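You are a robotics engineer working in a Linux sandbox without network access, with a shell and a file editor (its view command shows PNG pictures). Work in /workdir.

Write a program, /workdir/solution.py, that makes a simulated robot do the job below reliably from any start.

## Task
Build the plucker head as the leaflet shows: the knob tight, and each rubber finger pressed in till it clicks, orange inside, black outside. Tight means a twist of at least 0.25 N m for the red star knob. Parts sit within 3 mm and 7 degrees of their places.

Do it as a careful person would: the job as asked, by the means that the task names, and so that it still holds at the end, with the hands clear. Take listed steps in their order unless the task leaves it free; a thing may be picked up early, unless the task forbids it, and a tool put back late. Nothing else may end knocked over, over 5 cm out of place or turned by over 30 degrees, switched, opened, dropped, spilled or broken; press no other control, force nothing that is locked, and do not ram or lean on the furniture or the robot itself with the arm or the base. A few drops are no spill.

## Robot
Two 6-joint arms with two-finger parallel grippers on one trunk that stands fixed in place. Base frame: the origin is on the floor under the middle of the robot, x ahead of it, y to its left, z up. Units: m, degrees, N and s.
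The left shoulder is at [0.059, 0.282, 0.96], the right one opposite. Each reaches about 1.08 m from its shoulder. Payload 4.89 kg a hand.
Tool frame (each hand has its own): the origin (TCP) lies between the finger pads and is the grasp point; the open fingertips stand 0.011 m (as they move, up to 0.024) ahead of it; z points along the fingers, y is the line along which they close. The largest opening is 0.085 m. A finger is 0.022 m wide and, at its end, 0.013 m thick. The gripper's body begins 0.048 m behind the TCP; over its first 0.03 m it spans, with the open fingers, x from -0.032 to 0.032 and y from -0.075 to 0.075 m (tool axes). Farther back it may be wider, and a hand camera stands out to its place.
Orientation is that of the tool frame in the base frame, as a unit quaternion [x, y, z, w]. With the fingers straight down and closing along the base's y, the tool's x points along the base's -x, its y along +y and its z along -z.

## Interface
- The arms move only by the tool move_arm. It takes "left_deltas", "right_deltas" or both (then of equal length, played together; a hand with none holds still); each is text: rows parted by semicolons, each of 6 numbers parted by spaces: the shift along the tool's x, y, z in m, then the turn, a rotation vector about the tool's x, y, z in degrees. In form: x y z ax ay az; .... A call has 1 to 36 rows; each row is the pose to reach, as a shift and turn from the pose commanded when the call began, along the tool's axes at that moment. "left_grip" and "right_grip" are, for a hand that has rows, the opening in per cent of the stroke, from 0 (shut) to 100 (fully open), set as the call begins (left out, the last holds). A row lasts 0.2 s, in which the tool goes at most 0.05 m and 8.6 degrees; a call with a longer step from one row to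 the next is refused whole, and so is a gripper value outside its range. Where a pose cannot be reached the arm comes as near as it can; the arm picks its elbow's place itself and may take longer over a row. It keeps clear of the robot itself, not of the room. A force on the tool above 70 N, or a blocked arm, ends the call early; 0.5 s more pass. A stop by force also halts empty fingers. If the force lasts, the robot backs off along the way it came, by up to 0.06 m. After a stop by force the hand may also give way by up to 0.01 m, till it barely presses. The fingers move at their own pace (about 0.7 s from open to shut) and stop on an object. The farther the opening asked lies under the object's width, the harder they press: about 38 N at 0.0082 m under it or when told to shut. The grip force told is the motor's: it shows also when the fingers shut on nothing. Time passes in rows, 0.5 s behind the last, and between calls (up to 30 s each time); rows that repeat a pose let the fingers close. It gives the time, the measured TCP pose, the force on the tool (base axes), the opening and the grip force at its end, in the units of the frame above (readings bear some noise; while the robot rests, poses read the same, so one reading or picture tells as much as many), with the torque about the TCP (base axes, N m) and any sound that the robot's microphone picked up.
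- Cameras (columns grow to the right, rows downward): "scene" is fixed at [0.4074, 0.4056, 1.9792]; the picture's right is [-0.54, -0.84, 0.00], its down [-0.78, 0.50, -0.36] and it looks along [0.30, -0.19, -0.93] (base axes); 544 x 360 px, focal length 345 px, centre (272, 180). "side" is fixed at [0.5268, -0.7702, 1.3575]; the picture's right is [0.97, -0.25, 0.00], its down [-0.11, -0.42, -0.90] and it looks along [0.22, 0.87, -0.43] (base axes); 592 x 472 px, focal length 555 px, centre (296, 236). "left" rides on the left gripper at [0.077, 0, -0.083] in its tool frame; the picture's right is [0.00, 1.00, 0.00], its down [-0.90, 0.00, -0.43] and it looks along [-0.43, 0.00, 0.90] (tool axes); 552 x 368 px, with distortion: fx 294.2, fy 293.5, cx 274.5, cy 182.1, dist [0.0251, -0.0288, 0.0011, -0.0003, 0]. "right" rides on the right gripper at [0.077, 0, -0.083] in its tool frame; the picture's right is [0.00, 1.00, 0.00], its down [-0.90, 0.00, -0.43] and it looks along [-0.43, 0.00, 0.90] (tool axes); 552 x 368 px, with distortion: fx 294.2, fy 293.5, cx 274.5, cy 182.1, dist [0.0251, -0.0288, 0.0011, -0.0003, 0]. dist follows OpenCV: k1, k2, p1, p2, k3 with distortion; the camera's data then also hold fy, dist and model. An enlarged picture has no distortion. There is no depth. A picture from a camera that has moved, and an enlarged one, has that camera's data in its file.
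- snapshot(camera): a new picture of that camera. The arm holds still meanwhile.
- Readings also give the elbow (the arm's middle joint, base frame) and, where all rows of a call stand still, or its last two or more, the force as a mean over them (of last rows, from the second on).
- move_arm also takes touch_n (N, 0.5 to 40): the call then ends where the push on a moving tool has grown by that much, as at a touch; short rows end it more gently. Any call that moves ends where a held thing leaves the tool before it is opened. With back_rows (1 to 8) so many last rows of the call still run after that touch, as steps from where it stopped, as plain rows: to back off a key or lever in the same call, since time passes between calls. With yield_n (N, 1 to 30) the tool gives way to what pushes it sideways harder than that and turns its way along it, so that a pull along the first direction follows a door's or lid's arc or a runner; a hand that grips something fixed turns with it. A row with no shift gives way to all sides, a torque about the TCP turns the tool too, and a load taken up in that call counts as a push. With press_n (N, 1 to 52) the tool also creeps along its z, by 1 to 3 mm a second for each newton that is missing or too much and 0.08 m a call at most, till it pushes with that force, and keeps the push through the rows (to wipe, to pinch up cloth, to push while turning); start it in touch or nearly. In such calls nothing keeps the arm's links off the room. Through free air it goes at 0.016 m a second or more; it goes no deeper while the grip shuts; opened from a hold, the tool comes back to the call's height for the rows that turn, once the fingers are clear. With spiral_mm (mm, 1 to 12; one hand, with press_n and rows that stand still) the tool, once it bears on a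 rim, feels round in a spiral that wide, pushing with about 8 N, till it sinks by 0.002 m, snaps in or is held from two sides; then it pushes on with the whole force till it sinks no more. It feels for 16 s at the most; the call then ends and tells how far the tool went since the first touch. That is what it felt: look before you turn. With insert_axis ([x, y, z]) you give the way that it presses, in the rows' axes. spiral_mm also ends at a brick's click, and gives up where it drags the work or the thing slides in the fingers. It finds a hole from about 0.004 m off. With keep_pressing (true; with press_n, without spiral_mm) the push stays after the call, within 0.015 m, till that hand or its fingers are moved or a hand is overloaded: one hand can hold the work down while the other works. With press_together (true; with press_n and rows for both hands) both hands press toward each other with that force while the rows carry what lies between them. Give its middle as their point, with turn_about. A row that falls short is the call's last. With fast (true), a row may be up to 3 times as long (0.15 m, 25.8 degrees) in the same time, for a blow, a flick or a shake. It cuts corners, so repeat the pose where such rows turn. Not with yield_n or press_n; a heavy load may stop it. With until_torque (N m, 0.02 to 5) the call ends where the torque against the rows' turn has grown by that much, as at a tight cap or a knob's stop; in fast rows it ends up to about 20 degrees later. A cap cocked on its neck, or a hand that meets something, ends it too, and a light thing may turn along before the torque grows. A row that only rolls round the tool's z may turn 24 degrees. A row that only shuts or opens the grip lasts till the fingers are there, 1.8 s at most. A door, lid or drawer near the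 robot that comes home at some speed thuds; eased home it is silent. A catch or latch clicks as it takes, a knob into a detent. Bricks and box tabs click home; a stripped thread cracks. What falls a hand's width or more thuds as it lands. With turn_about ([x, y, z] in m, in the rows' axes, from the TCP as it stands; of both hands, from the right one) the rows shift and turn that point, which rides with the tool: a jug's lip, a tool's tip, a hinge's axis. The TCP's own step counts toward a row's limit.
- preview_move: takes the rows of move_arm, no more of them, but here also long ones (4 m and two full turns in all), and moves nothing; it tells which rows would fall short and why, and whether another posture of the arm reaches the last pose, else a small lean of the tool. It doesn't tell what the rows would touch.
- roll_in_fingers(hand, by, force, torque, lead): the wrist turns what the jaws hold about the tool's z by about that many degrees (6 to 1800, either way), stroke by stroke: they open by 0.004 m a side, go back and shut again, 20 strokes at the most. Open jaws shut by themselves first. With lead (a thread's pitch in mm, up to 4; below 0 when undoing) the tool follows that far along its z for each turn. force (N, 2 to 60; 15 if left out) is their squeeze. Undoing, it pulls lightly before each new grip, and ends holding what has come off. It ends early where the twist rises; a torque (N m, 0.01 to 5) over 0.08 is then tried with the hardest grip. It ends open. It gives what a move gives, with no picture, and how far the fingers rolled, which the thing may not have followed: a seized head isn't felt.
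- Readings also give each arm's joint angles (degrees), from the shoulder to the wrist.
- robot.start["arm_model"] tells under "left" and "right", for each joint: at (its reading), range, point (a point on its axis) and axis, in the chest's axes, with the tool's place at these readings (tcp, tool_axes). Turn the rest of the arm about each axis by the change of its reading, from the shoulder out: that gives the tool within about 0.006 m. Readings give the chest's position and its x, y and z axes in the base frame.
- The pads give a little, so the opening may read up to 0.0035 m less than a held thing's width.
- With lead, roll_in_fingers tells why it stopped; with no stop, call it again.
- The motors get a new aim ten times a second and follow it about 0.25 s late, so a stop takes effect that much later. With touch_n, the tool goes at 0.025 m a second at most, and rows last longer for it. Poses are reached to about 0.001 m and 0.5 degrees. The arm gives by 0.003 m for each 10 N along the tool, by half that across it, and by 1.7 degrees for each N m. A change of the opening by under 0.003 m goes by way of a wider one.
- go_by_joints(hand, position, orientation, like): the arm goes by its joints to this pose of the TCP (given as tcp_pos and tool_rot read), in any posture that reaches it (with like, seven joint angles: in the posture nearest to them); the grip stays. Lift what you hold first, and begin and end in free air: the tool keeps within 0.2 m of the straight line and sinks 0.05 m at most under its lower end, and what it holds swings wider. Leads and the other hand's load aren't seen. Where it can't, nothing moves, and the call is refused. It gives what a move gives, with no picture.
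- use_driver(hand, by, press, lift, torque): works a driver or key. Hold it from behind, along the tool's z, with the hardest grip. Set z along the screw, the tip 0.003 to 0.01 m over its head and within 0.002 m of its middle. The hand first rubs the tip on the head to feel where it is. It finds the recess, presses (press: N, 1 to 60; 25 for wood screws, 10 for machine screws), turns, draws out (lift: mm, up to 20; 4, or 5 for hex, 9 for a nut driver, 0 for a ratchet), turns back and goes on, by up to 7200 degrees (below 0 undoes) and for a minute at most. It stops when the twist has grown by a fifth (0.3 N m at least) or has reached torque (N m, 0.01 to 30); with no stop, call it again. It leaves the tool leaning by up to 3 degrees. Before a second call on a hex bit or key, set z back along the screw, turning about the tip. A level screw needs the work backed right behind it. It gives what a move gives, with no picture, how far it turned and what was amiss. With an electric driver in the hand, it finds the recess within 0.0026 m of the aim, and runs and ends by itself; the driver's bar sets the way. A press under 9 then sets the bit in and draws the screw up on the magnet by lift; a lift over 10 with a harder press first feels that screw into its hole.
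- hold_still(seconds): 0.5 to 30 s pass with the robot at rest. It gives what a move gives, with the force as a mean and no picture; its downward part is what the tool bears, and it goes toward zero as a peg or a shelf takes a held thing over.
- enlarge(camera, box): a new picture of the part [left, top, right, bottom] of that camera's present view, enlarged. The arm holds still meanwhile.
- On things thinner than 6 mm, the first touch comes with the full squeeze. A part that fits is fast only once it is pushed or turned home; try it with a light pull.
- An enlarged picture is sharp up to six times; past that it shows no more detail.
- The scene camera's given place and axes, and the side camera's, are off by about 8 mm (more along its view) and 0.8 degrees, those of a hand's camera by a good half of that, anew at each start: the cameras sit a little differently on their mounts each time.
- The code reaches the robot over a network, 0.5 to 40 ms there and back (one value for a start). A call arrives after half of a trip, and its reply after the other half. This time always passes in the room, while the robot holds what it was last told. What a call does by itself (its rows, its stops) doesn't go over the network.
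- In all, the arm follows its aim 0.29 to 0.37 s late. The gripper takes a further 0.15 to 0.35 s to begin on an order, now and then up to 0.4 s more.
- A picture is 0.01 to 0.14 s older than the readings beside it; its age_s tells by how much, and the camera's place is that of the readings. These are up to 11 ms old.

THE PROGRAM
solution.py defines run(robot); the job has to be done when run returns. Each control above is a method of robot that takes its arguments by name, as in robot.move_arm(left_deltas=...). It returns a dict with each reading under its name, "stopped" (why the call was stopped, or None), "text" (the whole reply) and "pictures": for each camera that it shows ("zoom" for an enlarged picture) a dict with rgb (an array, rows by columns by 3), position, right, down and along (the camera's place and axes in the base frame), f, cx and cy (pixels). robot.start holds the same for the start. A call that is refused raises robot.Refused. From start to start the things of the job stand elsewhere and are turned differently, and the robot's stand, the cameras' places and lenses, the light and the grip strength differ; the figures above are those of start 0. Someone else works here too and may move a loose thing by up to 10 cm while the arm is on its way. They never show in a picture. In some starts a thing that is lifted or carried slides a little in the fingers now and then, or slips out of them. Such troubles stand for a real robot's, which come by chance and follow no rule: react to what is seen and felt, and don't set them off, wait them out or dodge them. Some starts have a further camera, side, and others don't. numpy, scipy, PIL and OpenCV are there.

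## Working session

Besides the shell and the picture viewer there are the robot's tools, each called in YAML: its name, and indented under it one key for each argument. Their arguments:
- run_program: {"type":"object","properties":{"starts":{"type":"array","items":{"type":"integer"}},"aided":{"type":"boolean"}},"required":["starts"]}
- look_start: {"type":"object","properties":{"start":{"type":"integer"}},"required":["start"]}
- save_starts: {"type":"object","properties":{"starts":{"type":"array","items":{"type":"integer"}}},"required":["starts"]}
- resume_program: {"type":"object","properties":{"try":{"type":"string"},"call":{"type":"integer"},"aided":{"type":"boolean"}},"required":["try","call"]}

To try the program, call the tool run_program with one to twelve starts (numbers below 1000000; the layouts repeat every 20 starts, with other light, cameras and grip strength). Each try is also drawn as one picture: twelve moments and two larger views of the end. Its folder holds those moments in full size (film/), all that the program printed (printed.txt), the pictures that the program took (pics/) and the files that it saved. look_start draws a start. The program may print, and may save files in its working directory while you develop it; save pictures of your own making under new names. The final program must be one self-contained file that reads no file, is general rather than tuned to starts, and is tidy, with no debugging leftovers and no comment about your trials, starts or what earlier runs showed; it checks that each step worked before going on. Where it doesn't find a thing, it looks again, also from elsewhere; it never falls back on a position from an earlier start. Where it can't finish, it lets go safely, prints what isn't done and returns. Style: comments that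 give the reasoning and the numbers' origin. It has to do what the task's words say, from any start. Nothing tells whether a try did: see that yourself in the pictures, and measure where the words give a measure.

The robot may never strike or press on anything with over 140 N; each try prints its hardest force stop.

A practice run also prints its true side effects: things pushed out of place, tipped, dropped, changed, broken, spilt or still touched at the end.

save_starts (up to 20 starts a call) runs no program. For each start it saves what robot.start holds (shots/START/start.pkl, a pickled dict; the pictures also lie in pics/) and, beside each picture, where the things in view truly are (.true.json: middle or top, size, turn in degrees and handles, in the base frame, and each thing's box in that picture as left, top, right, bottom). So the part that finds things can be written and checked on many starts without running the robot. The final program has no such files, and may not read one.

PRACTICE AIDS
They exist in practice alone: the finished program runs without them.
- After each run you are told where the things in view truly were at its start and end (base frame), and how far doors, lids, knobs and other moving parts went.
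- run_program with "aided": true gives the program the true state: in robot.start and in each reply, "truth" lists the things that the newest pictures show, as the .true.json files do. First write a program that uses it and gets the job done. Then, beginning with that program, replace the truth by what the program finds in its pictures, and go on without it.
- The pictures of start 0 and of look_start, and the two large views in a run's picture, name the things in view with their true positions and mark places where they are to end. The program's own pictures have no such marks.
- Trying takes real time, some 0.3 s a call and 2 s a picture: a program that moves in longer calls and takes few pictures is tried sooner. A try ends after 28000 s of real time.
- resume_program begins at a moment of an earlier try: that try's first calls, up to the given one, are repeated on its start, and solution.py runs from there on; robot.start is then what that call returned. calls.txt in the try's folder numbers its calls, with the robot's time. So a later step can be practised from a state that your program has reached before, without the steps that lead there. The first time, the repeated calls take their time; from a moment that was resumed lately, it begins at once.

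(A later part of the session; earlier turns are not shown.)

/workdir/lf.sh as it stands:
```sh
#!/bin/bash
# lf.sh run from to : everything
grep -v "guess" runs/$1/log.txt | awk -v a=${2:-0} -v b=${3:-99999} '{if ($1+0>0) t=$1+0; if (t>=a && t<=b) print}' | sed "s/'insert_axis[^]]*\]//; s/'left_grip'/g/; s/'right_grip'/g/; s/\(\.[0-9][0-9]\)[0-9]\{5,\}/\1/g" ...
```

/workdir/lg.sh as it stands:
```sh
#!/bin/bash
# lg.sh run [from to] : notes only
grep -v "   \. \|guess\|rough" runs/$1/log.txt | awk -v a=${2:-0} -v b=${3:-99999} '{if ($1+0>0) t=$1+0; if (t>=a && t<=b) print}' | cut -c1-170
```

run_program:
  starts: [19,39,59,79,37,66]
  aided: true

```text
start 19: the program ran to its end; ended at 1218 s after 548 calls; force stops 0; side effects: none; picture: runs/036_start19/film.png
truly, at the start (base frame, m): plucker hub middle [0.747, 0.02, 0.891], turned -90.0 degrees; blue seal ring middle [0.704, 0.521, 0.846], turned -148.0 degrees; white finger plate middle [0.832, 0.325, 0.859], turned -70.0 degrees; brass washer middle [0.648, 0.341, 0.849], turned -150.0 degrees; red star knob middle [0.63, 0.193, 0.853], turned 70.0 degrees; black rubber finger middle [0.751, -0.118, 0.888], turned 155.0 degrees; black rubber finger middle [0.624, -0.231, 0.888], turned 53.0 degrees; black rubber finger middle [0.625, -0.334, 0.888], turned -1.0 degrees; black rubber finger middle [0.67, -0.09, 0.888], turned 101.0 degrees; black rubber finger middle [0.825, -0.36, 0.894], turned 139.0 degrees; black rubber finger middle [0.816, -0.092, 0.888], turned 99.0 degrees; black rubber finger middle [0.857, 0.013, 0.888], turned 93.0 degrees; black rubber finger middle [0.824, -0.3, 0.894], turned -90.0 degrees; orange rubber finger middle [0.642, -0.158, 0.888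], turned -80.0 degrees; orange rubber finger middle [0.634, -0.035, 0.888], turned 104.0 degrees; orange rubber finger middle [0.845, -0.476, 0.888], turned -43.0 degrees
truly, at the end (base frame, m): plucker hub middle [0.747, 0.02, 0.891], turned -90.0 degrees; blue seal ring middle [0.748, 0.02, 0.882], turned 168.0 degrees; white finger plate middle [0.747, 0.02, 0.903], turned -90.0 degrees; brass washer middle [0.746, 0.021, 0.923], turned 126.0 degrees; red star knob middle [0.747, 0.02, 0.938], turned 21.0 degrees; black rubber finger middle [0.818, 0.05, 0.939], turned -174.0 degrees; black rubber finger middle [0.818, -0.009, 0.939], turned 45.0 degrees; black rubber finger middle [0.676, 0.05, 0.939], turned -1.0 degrees; black rubber finger middle [0.776, -0.051, 0.939], turned 74.0 degrees; black rubber finger middle [0.676, -0.009, 0.939], turned 169.0 degrees; black rubber finger middle [0.776, 0.091, 0.939], turned 129.0 degrees; black rubber finger middle [0.717, 0.091, 0.939], turned 108.0 degrees; black rubber finger middle [0.717, -0.051, 0.939], turned -75.0 degrees; orange rubber finger middle [0.793, 0.02, 0.939], turned -65.0 degrees; orange rubber finger middle [0.747, -0.026, 0.939], turned 103.0 degrees; orange rubber finger middle [0.747, 0.066, 0.939], turned 46.0 degrees
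the orange part left the right hand
The plucker head is built.

start 39: the program ran to its end; ended at 1146 s after 489 calls; force stops 0; side effects: none; picture: runs/036_start39/film.png
truly, at the start (base frame, m): plucker hub middle [0.747, 0.02, 0.891], turned -90.0 degrees; blue seal ring middle [0.704, 0.521, 0.846], turned -148.0 degrees; white finger plate middle [0.832, 0.325, 0.859], turned -70.0 degrees; brass washer middle [0.648, 0.341, 0.849], turned -150.0 degrees; red star knob middle [0.63, 0.193, 0.853], turned 70.0 degrees; black rubber finger middle [0.751, -0.118, 0.888], turned 155.0 degrees; black rubber finger middle [0.624, -0.231, 0.888], turned 53.0 degrees; black rubber finger middle [0.625, -0.334, 0.888], turned -1.0 degrees; black rubber finger middle [0.67, -0.09, 0.888], turned 101.0 degrees; black rubber finger middle [0.825, -0.36, 0.894], turned 139.0 degrees; black rubber finger middle [0.816, -0.092, 0.888], turned 99.0 degrees; black rubber finger middle [0.857, 0.013, 0.888], turned 93.0 degrees; black rubber finger middle [0.824, -0.3, 0.894], turned -90.0 degrees; orange rubber finger middle [0.642, -0.158, 0.888], turned -80.0 degrees; orange rubber finger middle [0.634, -0.035, 0.888], turned 104.0 degrees; orange rubber finger middle [0.845, -0.476, 0.888], turned -43.0 degrees
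truly, at the end (base frame, m): plucker hub middle [0.747, 0.02, 0.891], turned -90.0 degrees; blue seal ring middle [0.746, 0.02, 0.882], turned 171.0 degrees; white finger plate middle [0.747, 0.019, 0.903], turned -89.0 degrees; brass washer middle [0.747, 0.019, 0.923], turned 126.0 degrees; red star knob middle [0.747, 0.02, 0.938], turned 16.0 degrees; black rubber finger middle [0.778, -0.051, 0.939], turned 125.0 degrees; black rubber finger middle [0.819, -0.009, 0.939], turned 44.0 degrees; black rubber finger middle [0.676, 0.048, 0.939], turned -1.0 degrees; black rubber finger middle [0.717, 0.09, 0.939], turned 115.0 degrees; black rubber finger middle [0.719, -0.052, 0.939], turned 162.0 degrees; black rubber finger middle [0.818, 0.05, 0.939], turned 151.0 degrees; black rubber finger middle [0.776, 0.091, 0.939], turned 101.0 degrees; black rubber finger middle [0.677, -0.011, 0.939], turned -60.0 degrees; orange rubber finger middle [0.793, 0.02, 0.939], turned -65.0 degrees; orange rubber finger middle [0.747, 0.065, 0.939], turned 104.0 degrees; orange rubber finger middle [0.748, -0.027, 0.939], turned -6.0 degrees
The plucker head is built.

start 59: the program ran to its end; ended at 1190 s after 528 calls; force stops 0; side effects: none; picture: runs/036_start59/film.png
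truly, at the start (base frame, m): plucker hub middle [0.747, 0.02, 0.891], turned -90.0 degrees; blue seal ring middle [0.704, 0.521, 0.846], turned -148.0 degrees; white finger plate middle [0.832, 0.325, 0.859], turned -70.0 degrees; brass washer middle [0.648, 0.341, 0.849], turned -150.0 degrees; red star knob middle [0.63, 0.193, 0.853], turned 70.0 degrees; black rubber finger middle [0.751, -0.118, 0.888], turned 155.0 degrees; black rubber finger middle [0.624, -0.231, 0.888], turned 53.0 degrees; black rubber finger middle [0.625, -0.334, 0.888], turned -1.0 degrees; black rubber finger middle [0.67, -0.09, 0.888], turned 101.0 degrees; black rubber finger middle [0.825, -0.36, 0.894], turned 139.0 degrees; black rubber finger middle [0.816, -0.092, 0.888], turned 99.0 degrees; black rubber finger middle [0.857, 0.013, 0.888], turned 93.0 degrees; black rubber finger middle [0.824, -0.3, 0.894], turned -90.0 degrees; orange rubber finger middle [0.642, -0.158, 0.888], turned -80.0 degrees; orange rubber finger middle [0.634, -0.035, 0.888], turned 104.0 degrees; orange rubber finger middle [0.845, -0.476, 0.888], turned -43.0 degrees
truly, at the end (base frame, m): plucker hub middle [0.747, 0.02, 0.891], turned -90.0 degrees; blue seal ring middle [0.746, 0.02, 0.882], turned 169.0 degrees; white finger plate middle [0.747, 0.02, 0.903], turned -90.0 degrees; brass washer middle [0.747, 0.021, 0.923], turned 170.0 degrees; red star knob middle [0.747, 0.02, 0.938], turned 20.0 degrees; black rubber finger middle [0.776, 0.091, 0.939], turned 170.0 degrees; black rubber finger middle [0.818, -0.009, 0.939], turned 45.0 degrees; black rubber finger middle [0.676, 0.05, 0.939], turned -1.0 degrees; black rubber finger middle [0.776, -0.051, 0.939], turned 70.0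 degrees; black rubber finger middle [0.717, -0.051, 0.939], turned 162.0 degrees; black rubber finger middle [0.818, 0.05, 0.939], turned 136.0 degrees; black rubber finger middle [0.718, 0.091, 0.939], turned 107.0 degrees; black rubber finger middle [0.676, -0.009, 0.939], turned -67.0 degrees; orange rubber finger middle [0.793, 0.02, 0.939], turned -66.0 degrees; orange rubber finger middle [0.747, 0.066, 0.939], turned 104.0 degrees; orange rubber finger middle [0.747, -0.026, 0.939], turned -6.0 degrees
the washer does not go onto the hub
The plucker head is built.

start 79: the program ran to its end; ended at 1293 s after 573 calls; force stops 0; side effects: none; picture: runs/036_start79/film.png
truly, at the start (base frame, m): plucker hub middle [0.747, 0.02, 0.891], turned -90.0 degrees; blue seal ring middle [0.704, 0.521, 0.846], turned -148.0 degrees; white finger plate middle [0.832, 0.325, 0.859], turned -70.0 degrees; brass washer middle [0.648, 0.341, 0.849], turned -150.0 degrees; red star knob middle [0.63, 0.193, 0.853], turned 70.0 degrees; black rubber finger middle [0.751, -0.118, 0.888], turned 155.0 degrees; black rubber finger middle [0.624, -0.231, 0.888], turned 53.0 degrees; black rubber finger middle [0.625, -0.334, 0.888], turned -1.0 degrees; black rubber finger middle [0.67, -0.09, 0.888], turned 101.0 degrees; black rubber finger middle [0.825, -0.36, 0.894], turned 139.0 degrees; black rubber finger middle [0.816, -0.092, 0.888], turned 99.0 degrees; black rubber finger middle [0.857, 0.013, 0.888], turned 93.0 degrees; black rubber finger middle [0.824, -0.3, 0.894], turned -90.0 degrees; orange rubber finger middle [0.642, -0.158, 0.888], turned -80.0 degrees; orange rubber finger middle [0.634, -0.035, 0.888], turned 104.0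 degrees; orange rubber finger middle [0.845, -0.476, 0.888], turned -43.0 degrees
truly, at the end (base frame, m): plucker hub middle [0.747, 0.02, 0.891], turned -90.0 degrees; blue seal ring middle [0.748, 0.02, 0.882], turned 161.0 degrees; white finger plate middle [0.748, 0.02, 0.903], turned -90.0 degrees; brass washer middle [0.747, 0.019, 0.923], turned 142.0 degrees; red star knob middle [0.747, 0.02, 0.938], turned -1.0 degrees; black rubber finger middle [0.777, 0.092, 0.939], turned 178.0 degrees; black rubber finger middle [0.819, -0.009, 0.939], turned 52.0 degrees; black rubber finger middle [0.718, -0.051, 0.939], turned 22.0 degrees; black rubber finger middle [0.777, -0.051, 0.939], turned 78.0 degrees; black rubber finger middle [0.676, -0.009, 0.939], turned -176.0 degrees; black rubber finger middle [0.819, 0.05, 0.939], turned 131.0 degrees; black rubber finger middle [0.718, 0.092, 0.939], turned 104.0 degrees; black rubber finger middle [0.676, 0.05, 0.939], turned 0.0 degrees; orange rubber finger middle [0.794, 0.02, 0.939], turned -66.0 degrees; orange rubber finger middle [0.748, 0.066, 0.939], turned 107.0 degrees; orange rubber finger middle [0.748, -0.026, 0.939], turned -6.0 degrees
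the ring part is not where it was seen
the washer does not go onto the hub
The plucker head is built.

start 37: the program ran to its end; ended at 857 s after 433 calls; force stops 0; side effects: none; picture: runs/036_start37/film.png
truly, at the start (base frame, m): plucker hub middle [0.905, 0.212, 0.891], turned 110.0 degrees; blue seal ring middle [0.791, 0.559, 0.85], turned -91.0 degrees; white finger plate middle [0.933, 0.47, 0.859], turned -71.0 degrees; brass washer middle [0.863, 0.682, 0.844], turned -155.0 degrees; red star knob middle [0.768, 0.411, 0.855], turned -104.0 degrees; black rubber finger middle [0.8, -0.03, 0.894], turned -90.0 degrees; black rubber finger middle [0.739, -0.018, 0.888], turned -160.0 degrees; black rubber finger middle [0.785, 0.041, 0.888], turned -7.0 degrees; black rubber finger middle [0.875, 0.04, 0.888], turned -179.0 degrees; black rubber finger middle [0.912, -0.294, 0.889], turned -170.0 degrees; black rubber finger middle [0.742, -0.085, 0.888], turned -52.0 degrees; black rubber finger middle [0.922, 0.061, 0.888], turned -98.0 degrees; black rubber finger middle [0.808, -0.288, 0.888], turned -145.0 degrees; orange rubber finger middle [0.725, -0.147, 0.888], turned 173.0 degrees; orange rubber finger middle [0.739, -0.285, 0.888], turned 58.0 degrees; orange rubber finger middle [0.725, -0.199, 0.888], turned -146.0 degrees
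truly, at the end (base frame, m): plucker hub middle [0.905, 0.212, 0.891], turned 110.0 degrees; blue seal ring middle [0.905, 0.213, 0.882], turned 126.0 degrees; white finger plate middle [0.905, 0.213, 0.903], turned -70.0 degrees; brass washer middle [0.904, 0.213, 0.923], turned 168.0 degrees; red star knob middle [0.905, 0.212, 0.938], turned 150.0 degrees; black rubber finger middle [0.903, 0.136, 0.939], turned -45.0 degrees; black rubber finger middle [0.853, 0.269, 0.939], turned -137.0 degrees; black rubber finger middle [0.828, 0.216, 0.939], turned 1.0 degrees; black rubber finger middle [0.958, 0.156, 0.939], turned -179.0 degrees; black rubber finger middle [0.908, 0.29, 0.939], turned -73.0 degrees; black rubber finger middle [0.982, 0.21, 0.939], turned -37.0 degrees; black rubber finger middle [0.962, 0.265, 0.939], turned 172.0 degrees; black rubber finger middle [0.849, 0.16, 0.939], turned -100.0 degrees; orange rubber finger middle [0.889, 0.256, 0.939], turned -157.0 degrees; orange rubber finger middle [0.949, 0.229, 0.939], turned 96.0 degrees; orange rubber finger middle [0.921, 0.17, 0.939], turned -117.0 degrees
The plucker head is built.

start 66: the program ran to its end; ended at 815 s after 395 calls; force stops 0; side effects: none; picture: runs/036_start66/film.png
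truly, at the start (base frame, m): plucker hub middle [0.731, 0.08, 0.891], turned 91.0 degrees; blue seal ring middle [0.687, 0.41, 0.85], turned -90.0 degrees; white finger plate middle [0.832, 0.325, 0.859], turned -70.0 degrees; brass washer middle [0.671, 0.51, 0.844], turned 57.0 degrees; red star knob middle [0.687, 0.243, 0.854], turned -90.0 degrees; black rubber finger middle [0.771, -0.038, 0.888], turned -142.0 degrees; black rubber finger middle [0.691, -0.098, 0.888], turned -115.0 degrees; black rubber finger middle [0.631, -0.148, 0.888], turned -93.0 degrees; black rubber finger middle [0.85, 0.024, 0.888], turned -122.0 degrees; black rubber finger middle [0.752, -0.431, 0.888], turned -8.0 degrees; black rubber finger middle [0.804, -0.169, 0.894], turned -78.0 degrees; black rubber finger middle [0.759, -0.09, 0.888], turned -28.0 degrees; black rubber finger middle [0.709, -0.439, 0.888], turned -94.0 degrees; orange rubber finger middle [0.668, -0.04, 0.888], turned 14.0 degrees; orange rubber finger middle [0.839, -0.413, 0.888], turned -81.0 degrees; orange rubber finger middle [0.848, -0.058, 0.888], turned 22.0 degrees
truly, at the end (base frame, m): plucker hub middle [0.731, 0.08, 0.891], turned 91.0 degrees; blue seal ring middle [0.731, 0.081, 0.882], turned -143.0 degrees; white finger plate middle [0.731, 0.081, 0.903], turned -89.0 degrees; brass washer middle [0.731, 0.081, 0.923], turned 12.0 degrees; red star knob middle [0.731, 0.08, 0.938], turned -107.0 degrees; black rubber finger middle [0.76, 0.152, 0.939], turned -157.0 degrees; black rubber finger middle [0.802, 0.111, 0.939], turned -47.0 degrees; black rubber finger middle [0.701, 0.152, 0.939], turned -63.0 degrees; black rubber finger middle [0.66, 0.05, 0.939], turned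 -160.0 degrees; black rubber finger middle [0.703, 0.009, 0.939], turned 23.0 degrees; black rubber finger middle [0.66, 0.109, 0.939], turned -100.0 degrees; black rubber finger middle [0.803, 0.052, 0.939], turned -43.0 degrees; black rubber finger middle [0.762, 0.01, 0.939], turned -87.0 degrees; orange rubber finger middle [0.777, 0.081, 0.939], turned 29.0 degrees; orange rubber finger middle [0.732, 0.035, 0.939], turned -50.0 degrees; orange rubber finger middle [0.731, 0.127, 0.939], turned 37.0 degrees
The plucker head is built.
```

```bash
cd /workdir && grep -l "leant" runs/036*/log.txt; ./lg.sh 036_start79 0 130 | grep -v "^ *\(orange\|black\)"; for s in 59 79; do ./lg.sh 036_start$s | grep -n "MISHAP\|hold tray"; done; ./lg.sh 036_start19 | grep "MISHAP\|hold tray";  ./lg.sh 036_start39 | grep "MISHAP\|hold tray"
```

```text
  24.2 calibrate left 0.99 plate [831.1 324.8 843.9] tilt 0.1 yaw 20.1 [-5.46  4.48 11.03] [-0.19  0.39  0.27]
  33.5 [0.79]
  33.5 inspect hub [746.2  19.8 839.9] tilt 0.1 yaw -89.9 0.80
  39.2 [0.96]
  39.2 inspect ring [702.6 520.8 840.2] tilt 1.0 yaw -0.0 0.96
  43.8 [0.86]
  43.8 inspect washer [647.5 340.9 844.7] tilt 1.6 yaw -0.0 0.86
  48.2 [0.95 0.95 0.24 0.95]
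  48.2 inspect knob [631.7 192.7 842.2] tilt 12.6 yaw 10.2 0.95
  48.2 tray [791.25 325.     0.  ] [287.5 270. ] 90.00
  48.2 rack rack [ 761.6 -270.1  839.8] tilt 0.1 yaw 0.0 0.89
  48.2 fingers 
  62.6 last look left ring [702.6 520.8 840.2] tilt 1.0 yaw -0.0 0.00 [-0.  0.  0.] cost 0.00
  62.6 MISHAP the ring part is not where it was seen
  83.9 [0.98]
  83.9 inspect plate [831.  324.5 843.9] tilt 0.1 yaw 20.1 0.98
  88.8 [0.96]
  88.8 inspect ring [759.2 551.2 840.7] tilt 1.5 yaw -0.0 0.96
  93.7 [0.83]
  93.7 inspect washer [647.4 340.6 844.8] tilt 1.2 yaw -0.1 0.84
  98.0 [0.95 0.95 0.95 0.95]
  98.0 inspect knob [631.8 192.6 842.5] tilt 12.8 yaw 10.3 0.95
  98.0 tray [791.25 323.75   0.  ] [287.5 267.5] 90.00
  98.0 rack rack [ 761.4 -270.2  840.1] tilt 0.1 yaw -0.0 0.90
  98.0 fingers 
 116.5 last look left ring [759.6 551.5 839.7] tilt 1.6 yaw -0.1 0.93 [ 0.38  0.21 -0.98] cost 0.00
 123.7 lifted [ 0.2   0.04 -0.19]
 125.2 in hand ring as is 0.85 opening 53.90
 125.2 delivery left ring [746.3  19.8 875.4] tilt 0.1 yaw -89.9 cost 0.00 spin 21
 128.7 in hand ring as is 0.88 opening 53.90
49: 156.1 hold tray 7.03 [684.59 247.76 844.5 ] [-0.13  0.48 -0.87] [ 0.23 -0.83 -0.5 ]
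61: 469.2 MISHAP the washer does not go onto the hub
22:  62.6 MISHAP the ring part is not where it was seen
66: 211.9 hold tray 5.40 [683.21 246.01 844.5 ] [-0.13  0.48 -0.87] [ 0.23 -0.83 -0.5 ]
77: 511.0 MISHAP the washer does not go onto the hub
 154.5 hold tray 3.79 [685.56 246.91 844.5 ] [-0.13  0.48 -0.87] [ 0.23 -0.83 -0.5 ]
 793.5 MISHAP the orange part left the right hand
 163.0 hold tray 8.14 [683.75 245.73 844.5 ] [-0.13  0.48 -0.87] [ 0.23 -0.83 -0.5 ]
```

```bash
cd /workdir && ./lf.sh 036_start59 150 540 210 | grep -v "^ *\(orange\|black\)\|99.99\|rough" | cut -c1-200
```

```text
 152.0    . l n=7 {'touch_n': 6} p=[648.4 341.5 870. ] F=[0.9 0.  0.9] T=[0.01, 0.02, -0.01] o=50.6  
 153.9    . l n=1 {g: 0.0} p=[648.1 341.5 870.1] F=[-0.2 -0.   0. ] T=[-0.03, 0.01, 0.02] o=36.0  
 155.1    . l n=3  p=[648.1 341.2 874.6] F=[-0.4 -0.1 -3.8] T=[0.09, 0.28, 0.04] o=36.0  
 155.1 lifted [-0.41 -0.12 -3.76]
 156.1    . l n=2  p=[648.2 341.6 871. ] F=[-0.8 -0.3 -3.3] T=[0.04, 0.05, -0.02] o=36.0  
 156.1 hold tray 7.03 [684.59 247.76 844.5 ] [-0.13  0.48 -0.87] [ 0.23 -0.83 -0.5 ]
 161.3    . r n=19 {g: 0.0} p=[601.6 159.7 987.3] F=[ 0.3  0.3 -0.6] T=[0.0, 0.02, -0.01] o=0.1  
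 163.3    . r n=7  p=[685.6 247.6 894.7] F=[ 0.6 -0.6 -0.1] T=[0.03, -0.03, 0.03] o=0.1  
 165.6    . r n=8 {'touch_n': 4} p=[683.7 247.6 870.2] F=[0.6 0.3 0.2] T=[0.03, -0.03, 0.01] o=0.1 stopped in row 8 (right hand): the force on the tool changed by as much as was asked; the commanded p
 168.6    . r n=12 {'press_n': 35, 'keep_pressing': True, } p=[683.6 247.3 869.9] F=[-5.9 -3.1 29.7] T=[-0.02, 0.28, -0.03] o=0.1  
 170.6    . l n=1 {g: 51.76} p=[647.8 342.1 870.4] F=[ 0.7  0.1 -0.6] T=[0.02, 0.01, 0.01] o=44.0  
 171.6    . l n=2  p=[648.4 341.3 866.7] F=[-0.4 -0.9  0.3] T=[0.0, 0.0, 0.02] o=44.0  
 173.6    . l n=1 {g: 0.0} p=[648.2 341.1 867. ] F=[-1.   0.9  0.8] T=[0.0, 0.04, 0.06] o=36.2  
 174.6    . l n=2  p=[648.2 341.1 867. ] F=[ -0.2   2.  -10.4] T=[0.04, 0.02, 0.0] o=36.2  
 176.1    . l n=0 pull p=[648.2 341.1 867.1] F=[ -1.6   1.  -11.2] T=[0.04, 0.06, 0.01] o=36.2  
 177.0    . l n=2  p=[648.2 341.1 867.1] F=[ -3.8   0.7 -10.7] T=[0.05, 0.04, 0.0] o=36.2  
 192.6    . l n=0 pull p=[648.1 341.  867.5] F=[ -2.    1.  -10.7] T=[0.03, 0.05, -0.01] o=36.2  
 193.5    . l n=2  p=[648.2 341.  867.5] F=[ -1.1   1.2 -10.6] T=[-0.01, 0.05, 0.0] o=36.2  
 209.0    . l n=0 pull p=[648.2 341.  867.9] F=[-1.6  0.9 -9.4] T=[0.01, 0.04, 0.0] o=36.2  
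 210.0    . l n=2  p=[648.2 341.  867.9] F=[ -1.8   1.3 -12.5] T=[0.04, 0.04, -0.01] o=36.2  
 225.5    . l n=0 pull p=[648.1 341.1 868.4] F=[ -2.    0.9 -10.9] T=[0.01, 0.03, -0.02] o=36.2  
 226.5    . l n=2  p=[648.1 341.1 868.5] F=[ -2.4   2.2 -12.2] T=[0.03, 0.02, -0.01] o=36.2  
 242.0    . l n=0 pull p=[648.1 341.  868.9] F=[ -2.2   1.  -10.9] T=[0.0, 0.04, 0.01] o=36.2  
 243.0    . l n=2  p=[648.1 341.  868.9] F=[-2.1  0.8 -9.9] T=[-0.01, 0.02, 0.03] o=36.2  
 258.5    . l n=0 pull p=[648.5 341.1 869.2] F=[-1.8  0.9 -9.6] T=[0.02, -0.02, 0.02] o=36.2  
 259.5    . l n=2  p=[648.4 341.1 869.2] F=[  3.    1.3 -12.2] T=[0.06, -0.01, 0.05] o=36.2  
 275.0    . l n=0 pull p=[648.4 341.1 869.6] F=[  2.4   0.9 -11. ] T=[-0.02, -0.05, 0.05] o=36.2  
 276.0    . l n=2  p=[648.5 341.1 869.7] F=[ -1.2   0.5 -10.7] T=[0.01, 0.02, 0.03] o=36.2  
 291.5    . l n=0 pull p=[648.5 341.2 870. ] F=[ -2.    0.9 -11. ] T=[-0.03, 0.04, 0.02] o=36.2  
 292.5    . l n=2  p=[648.5 341.2 870. ] F=[-2.6  0.  -9.4] T=[-0.01, 0.01, 0.01] o=36.2  
 308.0    . l n=0 pull p=[648.6 341.1 870.4] F=[-1.7  0.8 -9.5] T=[0.01, 0.02, 0.04] o=36.2  
 310.0    . l n=1 {g: 51.99} p=[649.  340.8 870.3] F=[-1.2  0.6 -0.7] T=[0.0, -0.02, 0.0] o=43.9  
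 311.0    . l n=2  p=[647.2 341.4 871. ] F=[ 0.  -0.2  0.3] T=[0.05, 0.0, 0.02] o=43.9  
 312.0    . l n=2  p=[648.2 341.7 866.3] F=[-0.5 -0.2 -0.8] T=[0.01, 0.0, -0.01] o=43.9  
 313.7    . l n=1 {g: 0.0} p=[648.8 341.7 866.8] F=[-0.   0.3  0.6] T=[0.0, -0.03, -0.02] o=36.4  
 314.7    . l n=2  p=[648.8 341.7 866.9] F=[ 4.8  0.9 -9.2] T=[0.0, -0.1, -0.04] o=36.4  
 316.2    . l n=0 pull p=[648.8 341.7 866.9] F=[ 4.3  1.  -8.3] T=[0.04, -0.09, -0.01] o=36.4  
 317.2    . l n=2  p=[648.8 341.7 866.9] F=[  5.3  -1.3 -10.6] T=[0.06, -0.08, 0.04] o=36.4  
 332.7    . l n=0 pull p=[648.8 341.8 867.3] F=[  5.2  -1.7 -10.3] T=[-0.04, -0.11, -0.01] o=36.4  
 333.7    . l n=2  p=[649.  341.9 867.4] F=[  5.8   0.3 -10.9] T=[-0.03, -0.09, -0.03] o=36.4  
 349.2    . l n=0 pull p=[649.  341.8 867.8] F=[  5.2   0.8 -10.3] T=[0.03, -0.09, 0.02] o=36.4  
 350.2    . l n=2  p=[649.  341.8 867.8] F=[  4.9   0.8 -10.5] T=[0.04, -0.06, -0.03] o=36.4  
 365.7    . l n=0 pull p=[648.9 341.8 868.2] F=[  5.2   0.8 -10.3] T=[0.03, -0.07, 0.03] o=36.4  
 366.7    . l n=2  p=[648.8 341.8 868.2] F=[  5.4  -0.9 -10.6] T=[0.03, -0.1, 0.01] o=36.4  
 382.2    . l n=0 pull p=[648.8 341.9 868.6] F=[  5.3  -1.8 -10.4] T=[-0.04, -0.07, -0.01] o=36.4  
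 383.2    . l n=2  p=[648.8 341.9 868.6] F=[  5.    1.3 -10.9] T=[0.0, -0.07, 0.02] o=36.4  
 398.7    . l n=0 pull p=[648.5 341.5 873.7] F=[ 4.   0.6 -8. ] T=[0.02, -0.02, 0.0] o=36.4  
 399.7    . l n=2  p=[648.5 342.3 874.7] F=[ 0.4 -0.3 -0.7] T=[-0.02, 0.0, -0.04] o=36.4  
 415.2    . l n=0 pull p=[648.5 342.2 874.7] F=[ 0.   0.  -0.7] T=[0.01, 0.01, -0.04] o=36.4  
 416.1    . l n=2  p=[648.7 342.  878.1] F=[ 0.2 -0.3 -0.5] T=[0.03, 0.01, 0.03] o=36.4  
 417.6    . l n=0 pull p=[648.7 342.  878.1] F=[-0.2 -0.2 -0.8] T=[0.02, 0.02, -0.03] o=36.4  
 418.6    . l n=2  p=[648.  341.7 881.6] F=[-0.2 -0.3 -0.6] T=[0.03, 0.0, 0.01] o=36.4  
 420.1    . l n=0 pull p=[648.  341.7 881.6] F=[ 0.   0.1 -0.6] T=[0.0, -0.01, 0.01] o=36.4  
 421.1    . l n=2  p=[648.1 342.5 885.1] F=[ 0.2 -0.7 -0.7] T=[0.02, -0.01, 0.01] o=36.4  
 422.6    . l n=0 pull p=[648.2 342.5 885.1] F=[-0.2  0.1 -0.8] T=[-0.03, -0.04, -0.02] o=36.4  
 424.0    . r n=4  p=[684.3 249.7 969.7] F=[0.3 0.4 0.4] T=[0.0, -0.03, -0.01] o=0.1  
 425.0    . r n=2  p=[685.1 247.4 988.9] F=[ 0.5 -0.2 -0.1] T=[0.01, 0.03, -0.03] o=0.1  
 426.4    . r n=4  p=[602.3 161.3 989. ] F=[0.6 0.  0. ] T=[0.04, 0.01, 0.01] o=0.1  
 430.8    . r n=19  p=[ 453.4 -551.1 1150.5] F=[0.2 0.8 0.8] T=[-0.03, 0.0, -0.01] o=0.1  
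 433.0    . l n=4  p=[648.1 341.9 986.8] F=[-0.2  0.9 -1.5] T=[0.0, 0.01, 0.0] o=36.4  
 433.0 in hand washer as is 0.18 opening 36.40
 433.0      taken 0.00 0.79 [ 0.16 -0.09  1.87] [0.26 0.17 0.01]
 433.0      taken 0.00 0.83 [-0.37 -1.03  3.15] [ 0.27  2.01 -0.22]
 433.0 delivery left washer [747.6  21.2 918.5] tilt 0.1 yaw -90.3 cost 0.00 spin 21
 436.2    . l n=12  p=[748.4  20.1 986.7] F=[ 0.1  0.5 -0.8] T=[-0.04, -0.01, 0.02] o=36.4  
 437.2    . l n=2  p=[747.6  21.  981.4] F=[0.3 0.5 0. ] T=[0.0, -0.01, 0.01] o=36.4  
 437.2 in hand washer as is 0.66 opening 36.40
 437.2      taken 0.00 0.81 [ 0.09  0.98 -0.27] [-0.22 -0.01  0.04]
 438.2    . l n=2  p=[747.6  19.9 975.9] F=[ 0.2  0.3 -0.5] T=[0.01, -0.03, -0.01] o=36.4  
 439.2    . l n=2  p=[748.   19.7 963.3] F=[-0.8 -1.1 -1. ] T=[0.01, -0.02, -0.02] o=36.4  
 441.1    . l n=9 {'touch_n': 3} p=[748.2  19.8 945.8] F=[ 0.8  0.9 -1.2] T=[-0.01, 0.0, -0.02] o=36.4 stopped in row 7 (left hand): the force on the tool changed by as much as was asked; the commande
 446.9    . l n=3 {'press_n': 10, 'spiral_mm': 3, } p=[746.3  19.8 941.9] F=[-1.4  0.3  6.6] T=[0.07, -0.02, 0.02] o=36.4 stopped in row 3 (left hand): it sank and bears again, or is held from two sid
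 446.9 fed washer [746.2  21.2 923.9] tilt 0.6 yaw -82.9 [-1.42 -0.    5.4 ]
 447.9    . l n=2  p=[746.5  20.  945.3] F=[ 0.3 -0.6 -0.1] T=[0.01, 0.03, 0.02] o=36.4  
 447.9 in hand washer as is 0.85 opening 36.40
 448.9    . l n=2  p=[747.6  19.9 963.9] F=[-0.6  0.8 -0.4] T=[0.0, 0.01, 0.0] o=36.4  
 451.1    . l n=9 {'touch_n': 3} p=[747.9  19.5 941.8] F=[0.8 0.8 1.4] T=[0.03, -0.02, 0.0] o=36.4 stopped in row 8 (left hand): the force on the tool changed by as much as was asked; the commanded po
 468.2    . l n=3 {'press_n': 10, 'spiral_mm': 5, } p=[748.1  18.4 941.6] F=[ 0.4 -0.3  6.9] T=[0.18, -0.02, -0.09] o=36.4  ['the left tool went since the first touch: [0.0001, -0.0009, 0.0]']
 468.2 fed washer [747.9  19.7 923.6] tilt 0.4 yaw -84.4 [ 0.3  -1.48  5.09]
 469.2    . l n=2  p=[747.7  18.6 941.8] F=[1.5 1.3 0.3] T=[0.06, -0.03, 0.0] o=36.4  
 469.2 in hand washer as is 0.58 opening 36.40
 469.2      taken 0.00 0.79 [-0.64  0.62 -0.19] [-0.19  0.34  0.04]
 469.2 MISHAP the washer does not go onto the hub
 470.5    . l n=3  p=[747.7  18.6 987.7] F=[ 0.1 -0.2 -0.6] T=[-0.02, -0.01, 0.04] o=36.4  
 473.5    . l n=12  p=[645.6 340.7 986.8] F=[-0.3 -0.3  0. ] T=[0.04, -0.01, 0.03] o=36.4  
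 474.7    . l n=3  p=[649.  340.4 899.6] F=[-0.4 -0.4 -0.8] T=[0.04, -0.02, -0.01] o=36.4  
 476.6    . l n=5 {'touch_n': 4} p=[648.2 341.8 870.8] F=[ 0.3  1.3 -0.9] T=[0.01, 0.01, 0.0] o=36.4  
 477.8    . l n=1 {g: 56.94} p=[648.2 341.8 870.8] F=[ 0.1 -0.1 -0.1] T=[-0.01, -0.03, -0.02] o=48.8  
 479.2    . l n=4  p=[648.2 341.5 986.4] F=[-0.5 -0.4 -0.6] T=[0.02, 0.02, -0.02] o=48.8  
 480.4    . r n=1 {g: 14.23} p=[ 453.8 -551.6 1150.9] F=[-0.1  0.   0. ] T=[0.03, 0.01, -0.03] o=11.8  
 498.8 [0.81]
 498.8 inspect washer [640.5 340.8 850.6] tilt 22.9 yaw 155.6 0.80
 503.3 [0.93 0.93 0.32 0.93]
 503.3 inspect knob [634.2 195.  842.6] tilt 15.8 yaw 13.4 0.93
 503.3 tray [793.75 325.     0.  ] [287.5 270. ] 90.00
 503.3 rack rack [ 760.4 -268.3  839.6] tilt 0.0 yaw -0.4 0.88
 503.3 fingers 
 524.9    . l n=9 {g: 60.0} p=[632.3 343.6 993.3] F=[ 0.2 -0.2 -1.4] T=[0.0, 0.01, -0.02] o=51.0  
 526.1    . l n=3  p=[631.3 346.6 928.7] F=[-0.4  0.2  0.5] T=[0.01, -0.01, 0.02] o=51.0  
 526.1 last look left washer [641.6 341.3 849.5] tilt 22.5 yaw 154.8 0.86 [ 1.15  0.48 -1.09] cost 0.60
 527.2    . l n=2  p=[633.4 344.4 928.5] F=[ 0.3 -0.4 -0.5] T=[-0.03, 0.01, 0.02] o=51.0  
 528.1    . l n=2  p=[632.3 345.3 928.5] F=[ 0.5  0.  -0.3] T=[0.01, 0.01, 0.01] o=51.0  
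 531.2    . l n=8 {'touch_n': 6} p=[632.2 345.7 873.8] F=[-0.3 -0.5  0.1] T=[-0.01, 0.03, 0.01] o=51.0  
 533.1    . l n=1 {g: 0.0} p=[632.3 345.8 873.8] F=[ 0.  -0.1  1.5] T=[0.01, 0.01, 0.01] o=36.0  
 534.3    . l n=3  p=[632.4 345.8 878.4] F=[ 0.   0.  -0.7] T=[-0.01, 0.02, 0.02] o=36.0  
 534.3 lifted [ 0.03  0.03 -0.66]
 535.7    . l n=4  p=[631.6 345.6 993.2] F=[ 0.7 -0.9 -1.6] T=[0.0, 0.03, 0.0] o=36.0  
 535.7 in hand washer as is 0.55 opening 36.00
 535.7      taken 0.00 0.82 [-1.65  0.48 -0.82] [-0.76 -5.66 -0.43]
 535.7 delivery left washer [747.6  21.2 918.5] tilt 0.1 yaw -90.3 cost 0.00 spin 21
 536.8    . l n=2  p=[632.7 345.4 994.8] F=[-0.3  0.8 -0.9] T=[0.01, 0.01, 0.01] o=36.0  
 539.4    . l n=10  p=[750.7  19.1 990. ] F=[ 0.5  0.9 -0.2] T=[0.01, -0.02, -0.01] o=36.0  
 539.4 in hand washer as is 0.78 opening 36.00
 539.4      taken 0.00 0.86 [ 0.22  0.5  -0.09] [-1.01 -1.76 -0.85]
```

```bash
cd /workdir && ./lf.sh 036_start79 470 600 210 | grep -v "^ *\(orange\|black\)\|99.99\|rough" | cut -c1-200; ls runs/036_start59/v*_04[3-9]*.jpg runs/036_start79/v*_0[45][0-9]*.jpg
```

```text
 470.1    . l n=2  p=[646.9 339.5 877.7] F=[-0.3 -0.3 -1.6] T=[-0.03, 0.02, 0.0] o=35.9  
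 471.6    . l n=0 pull p=[646.9 339.5 877.7] F=[ 0.2 -0.1 -0.7] T=[0.05, 0.0, -0.01] o=35.9  
 472.6    . l n=2  p=[647.1 339.3 881.1] F=[ 0.2 -0.2 -0.9] T=[0.02, 0.0, -0.01] o=35.9  
 474.1    . l n=0 pull p=[647.1 339.3 881.2] F=[-0.1 -0.  -0.7] T=[0.0, 0.0, -0.02] o=35.9  
 475.2    . l n=2  p=[646.6 339.6 884.7] F=[-0.6 -0.3 -0.2] T=[0.01, -0.02, -0.04] o=35.9  
 476.7    . l n=0 pull p=[646.6 339.6 884.7] F=[-0.   0.1 -0.8] T=[0.01, 0.0, -0.02] o=35.9  
 478.2    . r n=4  p=[683.4 247.8 968.1] F=[-0.8  0.1  0.1] T=[-0.02, 0.01, -0.01] o=0.1  
 479.2    . r n=2  p=[682.5 245.4 989.1] F=[ 0.1 -0.6  0.3] T=[0.01, 0.03, 0.03] o=0.1  
 480.7    . r n=4  p=[601.7 159.6 991.5] F=[ 0.4  0.  -0.7] T=[0.0, -0.02, -0.02] o=0.1  
 485.2    . r n=19  p=[ 452.3 -550.9 1147.9] F=[ 0.8 -0.4  0.4] T=[-0.01, 0.03, 0.01] o=0.1  
 486.8    . l n=4  p=[647.1 339.8 987.7] F=[ 0.   1.4 -0.4] T=[0.01, 0.03, 0.02] o=35.9  
 486.8 in hand washer as is 0.06 opening 35.90
 486.8      taken 0.00 0.77 [-0.14  0.29  2.07] [ 0.13 -0.29 -0.  ]
 486.8      taken 0.00 0.81 [-0.74 -0.59  3.32] [ 0.18  1.56 -0.18]
 486.8 delivery left washer [746.4  19.7 918.4] tilt 0.1 yaw -89.9 cost 0.00 spin 21
 490.9    . l n=12  p=[745.6  20.3 987.9] F=[-0.2  0.   0. ] T=[0.03, -0.02, -0.01] o=35.9  
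 492.0    . l n=2  p=[745.6  19.5 981.8] F=[ 0.4 -0.5 -1.3] T=[0.0, -0.03, 0.0] o=35.9  
 492.0 in hand washer as is 0.74 opening 35.90
 492.0      taken 0.00 0.83 [-0.39 -0.71  0.39] [ 0.04 -0.02 -0.01]
 493.1    . l n=2  p=[746.7  20.2 976.1] F=[ 0.5 -0.4 -0.8] T=[-0.01, 0.03, -0.01] o=35.9  
 494.2    . l n=2  p=[746.5  19.5 964. ] F=[ 0.2 -0.4 -0.5] T=[-0.06, -0.03, 0.01] o=35.9  
 495.3    . l n=9 {'touch_n': 3} p=[746.5  18.4 960.2] F=[ 0.6 -0.6  0.9] T=[-0.02, 0.0, 0.02] o=35.9 stopped in row 3 (left hand): the force on the tool changed by as much as was asked; the commanded
 500.2    . l n=3 {'press_n': 10, 'spiral_mm': 3, } p=[746.1  19.8 941.7] F=[-0.2  0.3  5.4] T=[-0.03, 0.0, 0.0] o=35.9 stopped in row 3 (left hand): it sank and bears again, or is held from two sides
 500.2 fed washer [746.3  19.5 923.2] tilt 0.1 yaw -82.0 [-0.05 -0.22  4.83]
 501.2    . l n=2  p=[746.1  20.1 945.5] F=[-0.9 -0.7 -0.3] T=[0.02, 0.0, 0.05] o=35.9  
 501.2 in hand washer as is 0.83 opening 35.90
 502.3    . l n=2  p=[746.  20. 964.] F=[-0.3  0.4 -0.9] T=[0.01, 0.0, -0.01] o=35.9  
 504.5    . l n=9 {'touch_n': 3} p=[746.   19.9 941.4] F=[-0.1 -0.8  1.2] T=[0.01, 0.0, 0.03] o=35.9 stopped in row 8 (left hand): the force on the tool changed by as much as was asked; the commanded 
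 509.9    . l n=3 {'press_n': 10, 'spiral_mm': 5, } p=[744.7  20.9 941.7] F=[-2.5  1.1  6.9] T=[-0.02, 0.01, 0.0] o=35.9 stopped in row 3 (left hand): it sank and bears again, or is held from two side
 509.9 fed washer [745.1  20.5 923.2] tilt 0.7 yaw -83.0 [-1.25  0.76  4.83]
 511.0    . l n=2  p=[744.6  20.8 945.4] F=[-0.1  0.1 -0.4] T=[0.01, 0.01, -0.01] o=35.9  
 511.0 in hand washer as is 0.80 opening 35.90
 511.0 MISHAP the washer does not go onto the hub
 512.1    . l n=2  p=[745.8  20.4 987.5] F=[-1.  -1.2 -1. ] T=[-0.01, 0.0, -0.02] o=35.9  
 515.2    . l n=12  p=[645.5 341.6 985.5] F=[ 0.2 -0.2 -1.1] T=[0.03, 0.01, -0.03] o=35.9  
 516.5    . l n=3  p=[647.4 339.  899.6] F=[ 0.5  0.4 -0.1] T=[-0.02, -0.02, 0.01] o=35.9  
 518.5    . l n=5 {'touch_n': 4} p=[648.9 339.7 871.3] F=[-0.2 -0.2 -0.5] T=[0.01, 0.01, 0.0] o=35.9  
 519.7    . l n=1 {g: 56.35} p=[648.9 339.7 871.3] F=[-0.2  0.2 -0.1] T=[0.02, -0.03, -0.01] o=47.9  
 521.2    . l n=4  p=[649.7 340.5 989.4] F=[ 0.2 -0.9  0.2] T=[0.01, -0.02, 0.01] o=47.9  
 522.7    . r n=1 {g: 14.23} p=[ 452.2 -550.8 1148.1] F=[-0.1  0.1  0.1] T=[-0.04, 0.04, -0.04] o=11.7  
 540.0 [0.78]
 540.0 inspect washer [648.7 340.5 851.9] tilt 1.3 yaw 0.1 0.78
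 544.4 [0.96 0.96 0.96 0.96]
 544.4 inspect knob [630.  193.7 841.9] tilt 11.4 yaw 12.3 0.96
 544.4 tray [795.  322.5   0. ] [290. 270.] 90.00
 544.4 rack rack [ 761.6 -270.   839.9] tilt 0.0 yaw 0.1 0.76
 544.4 fingers 
 569.1    . l n=12 {g: 60.0} p=[648.6 338.7 987.9] F=[ 0.5 -0.3 -0.4] T=[0.0, -0.02, 0.02] o=51.0  
 570.4    . l n=3  p=[648.5 340.3 917.9] F=[-0.5  0.4 -0.3] T=[-0.03, 0.0, 0.0] o=51.0  
 570.4 last look left washer [649.1 339.9 851.8] tilt 1.0 yaw 0.0 0.77 [ 0.39 -0.62 -0.08] cost 0.50
 571.5    . l n=2  p=[648.6 340.3 918.1] F=[-0.2  0.1  0.2] T=[0.0, -0.05, -0.02] o=51.0  
 572.5    . l n=2  p=[648.5 339.4 919.3] F=[ 0.  -0.3 -0.1] T=[-0.02, -0.02, -0.01] o=51.0  
 575.1    . l n=7 {'touch_n': 6} p=[648.2 340.4 876.4] F=[ 0.   0.3 -0.1] T=[-0.02, 0.02, -0.01] o=51.0  
 577.0    . l n=1 {g: 0.0} p=[648.2 340.4 876.4] F=[-0.   0.1 -0. ] T=[-0.01, 0.03, -0.02] o=34.9  
 578.3    . l n=3  p=[647.9 340.3 882.2] F=[ 0.   0.  -0.2] T=[0.01, 0.02, 0.0] o=34.9  
 578.3 lifted [ 0.03  0.02 -0.24]
 579.7    . l n=4  p=[648.4 339.6 988.5] F=[-0.4  0.5 -0.4] T=[-0.01, 0.03, 0.0] o=34.9  
 579.7 in hand washer as is 0.81 opening 34.90
 579.7 delivery left washer [746.4  19.7 918.4] tilt 0.1 yaw -89.9 cost 0.00 spin 21
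 582.5    . l n=10  p=[746.1  20.  988.7] F=[-0.1  0.1 -1.5] T=[0.01, 0.01, 0.0] o=34.9  
 582.5 in hand washer as is 0.83 opening 34.90
 583.5    . l n=2  p=[747.1  19.6 982.9] F=[ 0.2 -0.3 -0.1] T=[0.0, 0.01, 0.0] o=34.9  
 584.6    . l n=2  p=[746.5  20.6 982. ] F=[ 0.6  0.2 -1.6] T=[0.03, -0.01, 0.02] o=34.9  
 585.7    . l n=2  p=[745.   20.4 970.2] F=[ 0.3  0.2 -0.2] T=[-0.03, 0.0, 0.02] o=34.9  
 586.7    . l n=2  p=[746.8  19.3 969.7] F=[ 0.8  0.3 -0.3] T=[0.0, 0.0, 0.03] o=34.9  
 587.9    . l n=9 {'touch_n': 3} p=[747.   19.9 965.3] F=[-1.  -0.7  0.4] T=[0.02, 0.02, 0.01] o=34.9 stopped in row 3 (left hand): the force on the tool changed by as much as was asked; the commanded
runs/036_start59/v033_0433.jpg
runs/036_start59/v034_0437.jpg
runs/036_start59/v035_0447.jpg
runs/036_start59/v036_0469.jpg
runs/036_start59/v043_0498.jpg
runs/036_start59/v044_0498.jpg
runs/036_start79/v048_0486.jpg
runs/036_start79/v049_0492.jpg
runs/036_start79/v050_0501.jpg
runs/036_start79/v051_0511.jpg
runs/036_start79/v058_0540.jpg
runs/036_start79/v059_0540.jpg
runs/036_start79/v060_0544.jpg
runs/036_start79/v061_0544.jpg
runs/036_start79/v062_0570.jpg
runs/036_start79/v063_0579.jpg
runs/036_start79/v064_0582.jpg
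```

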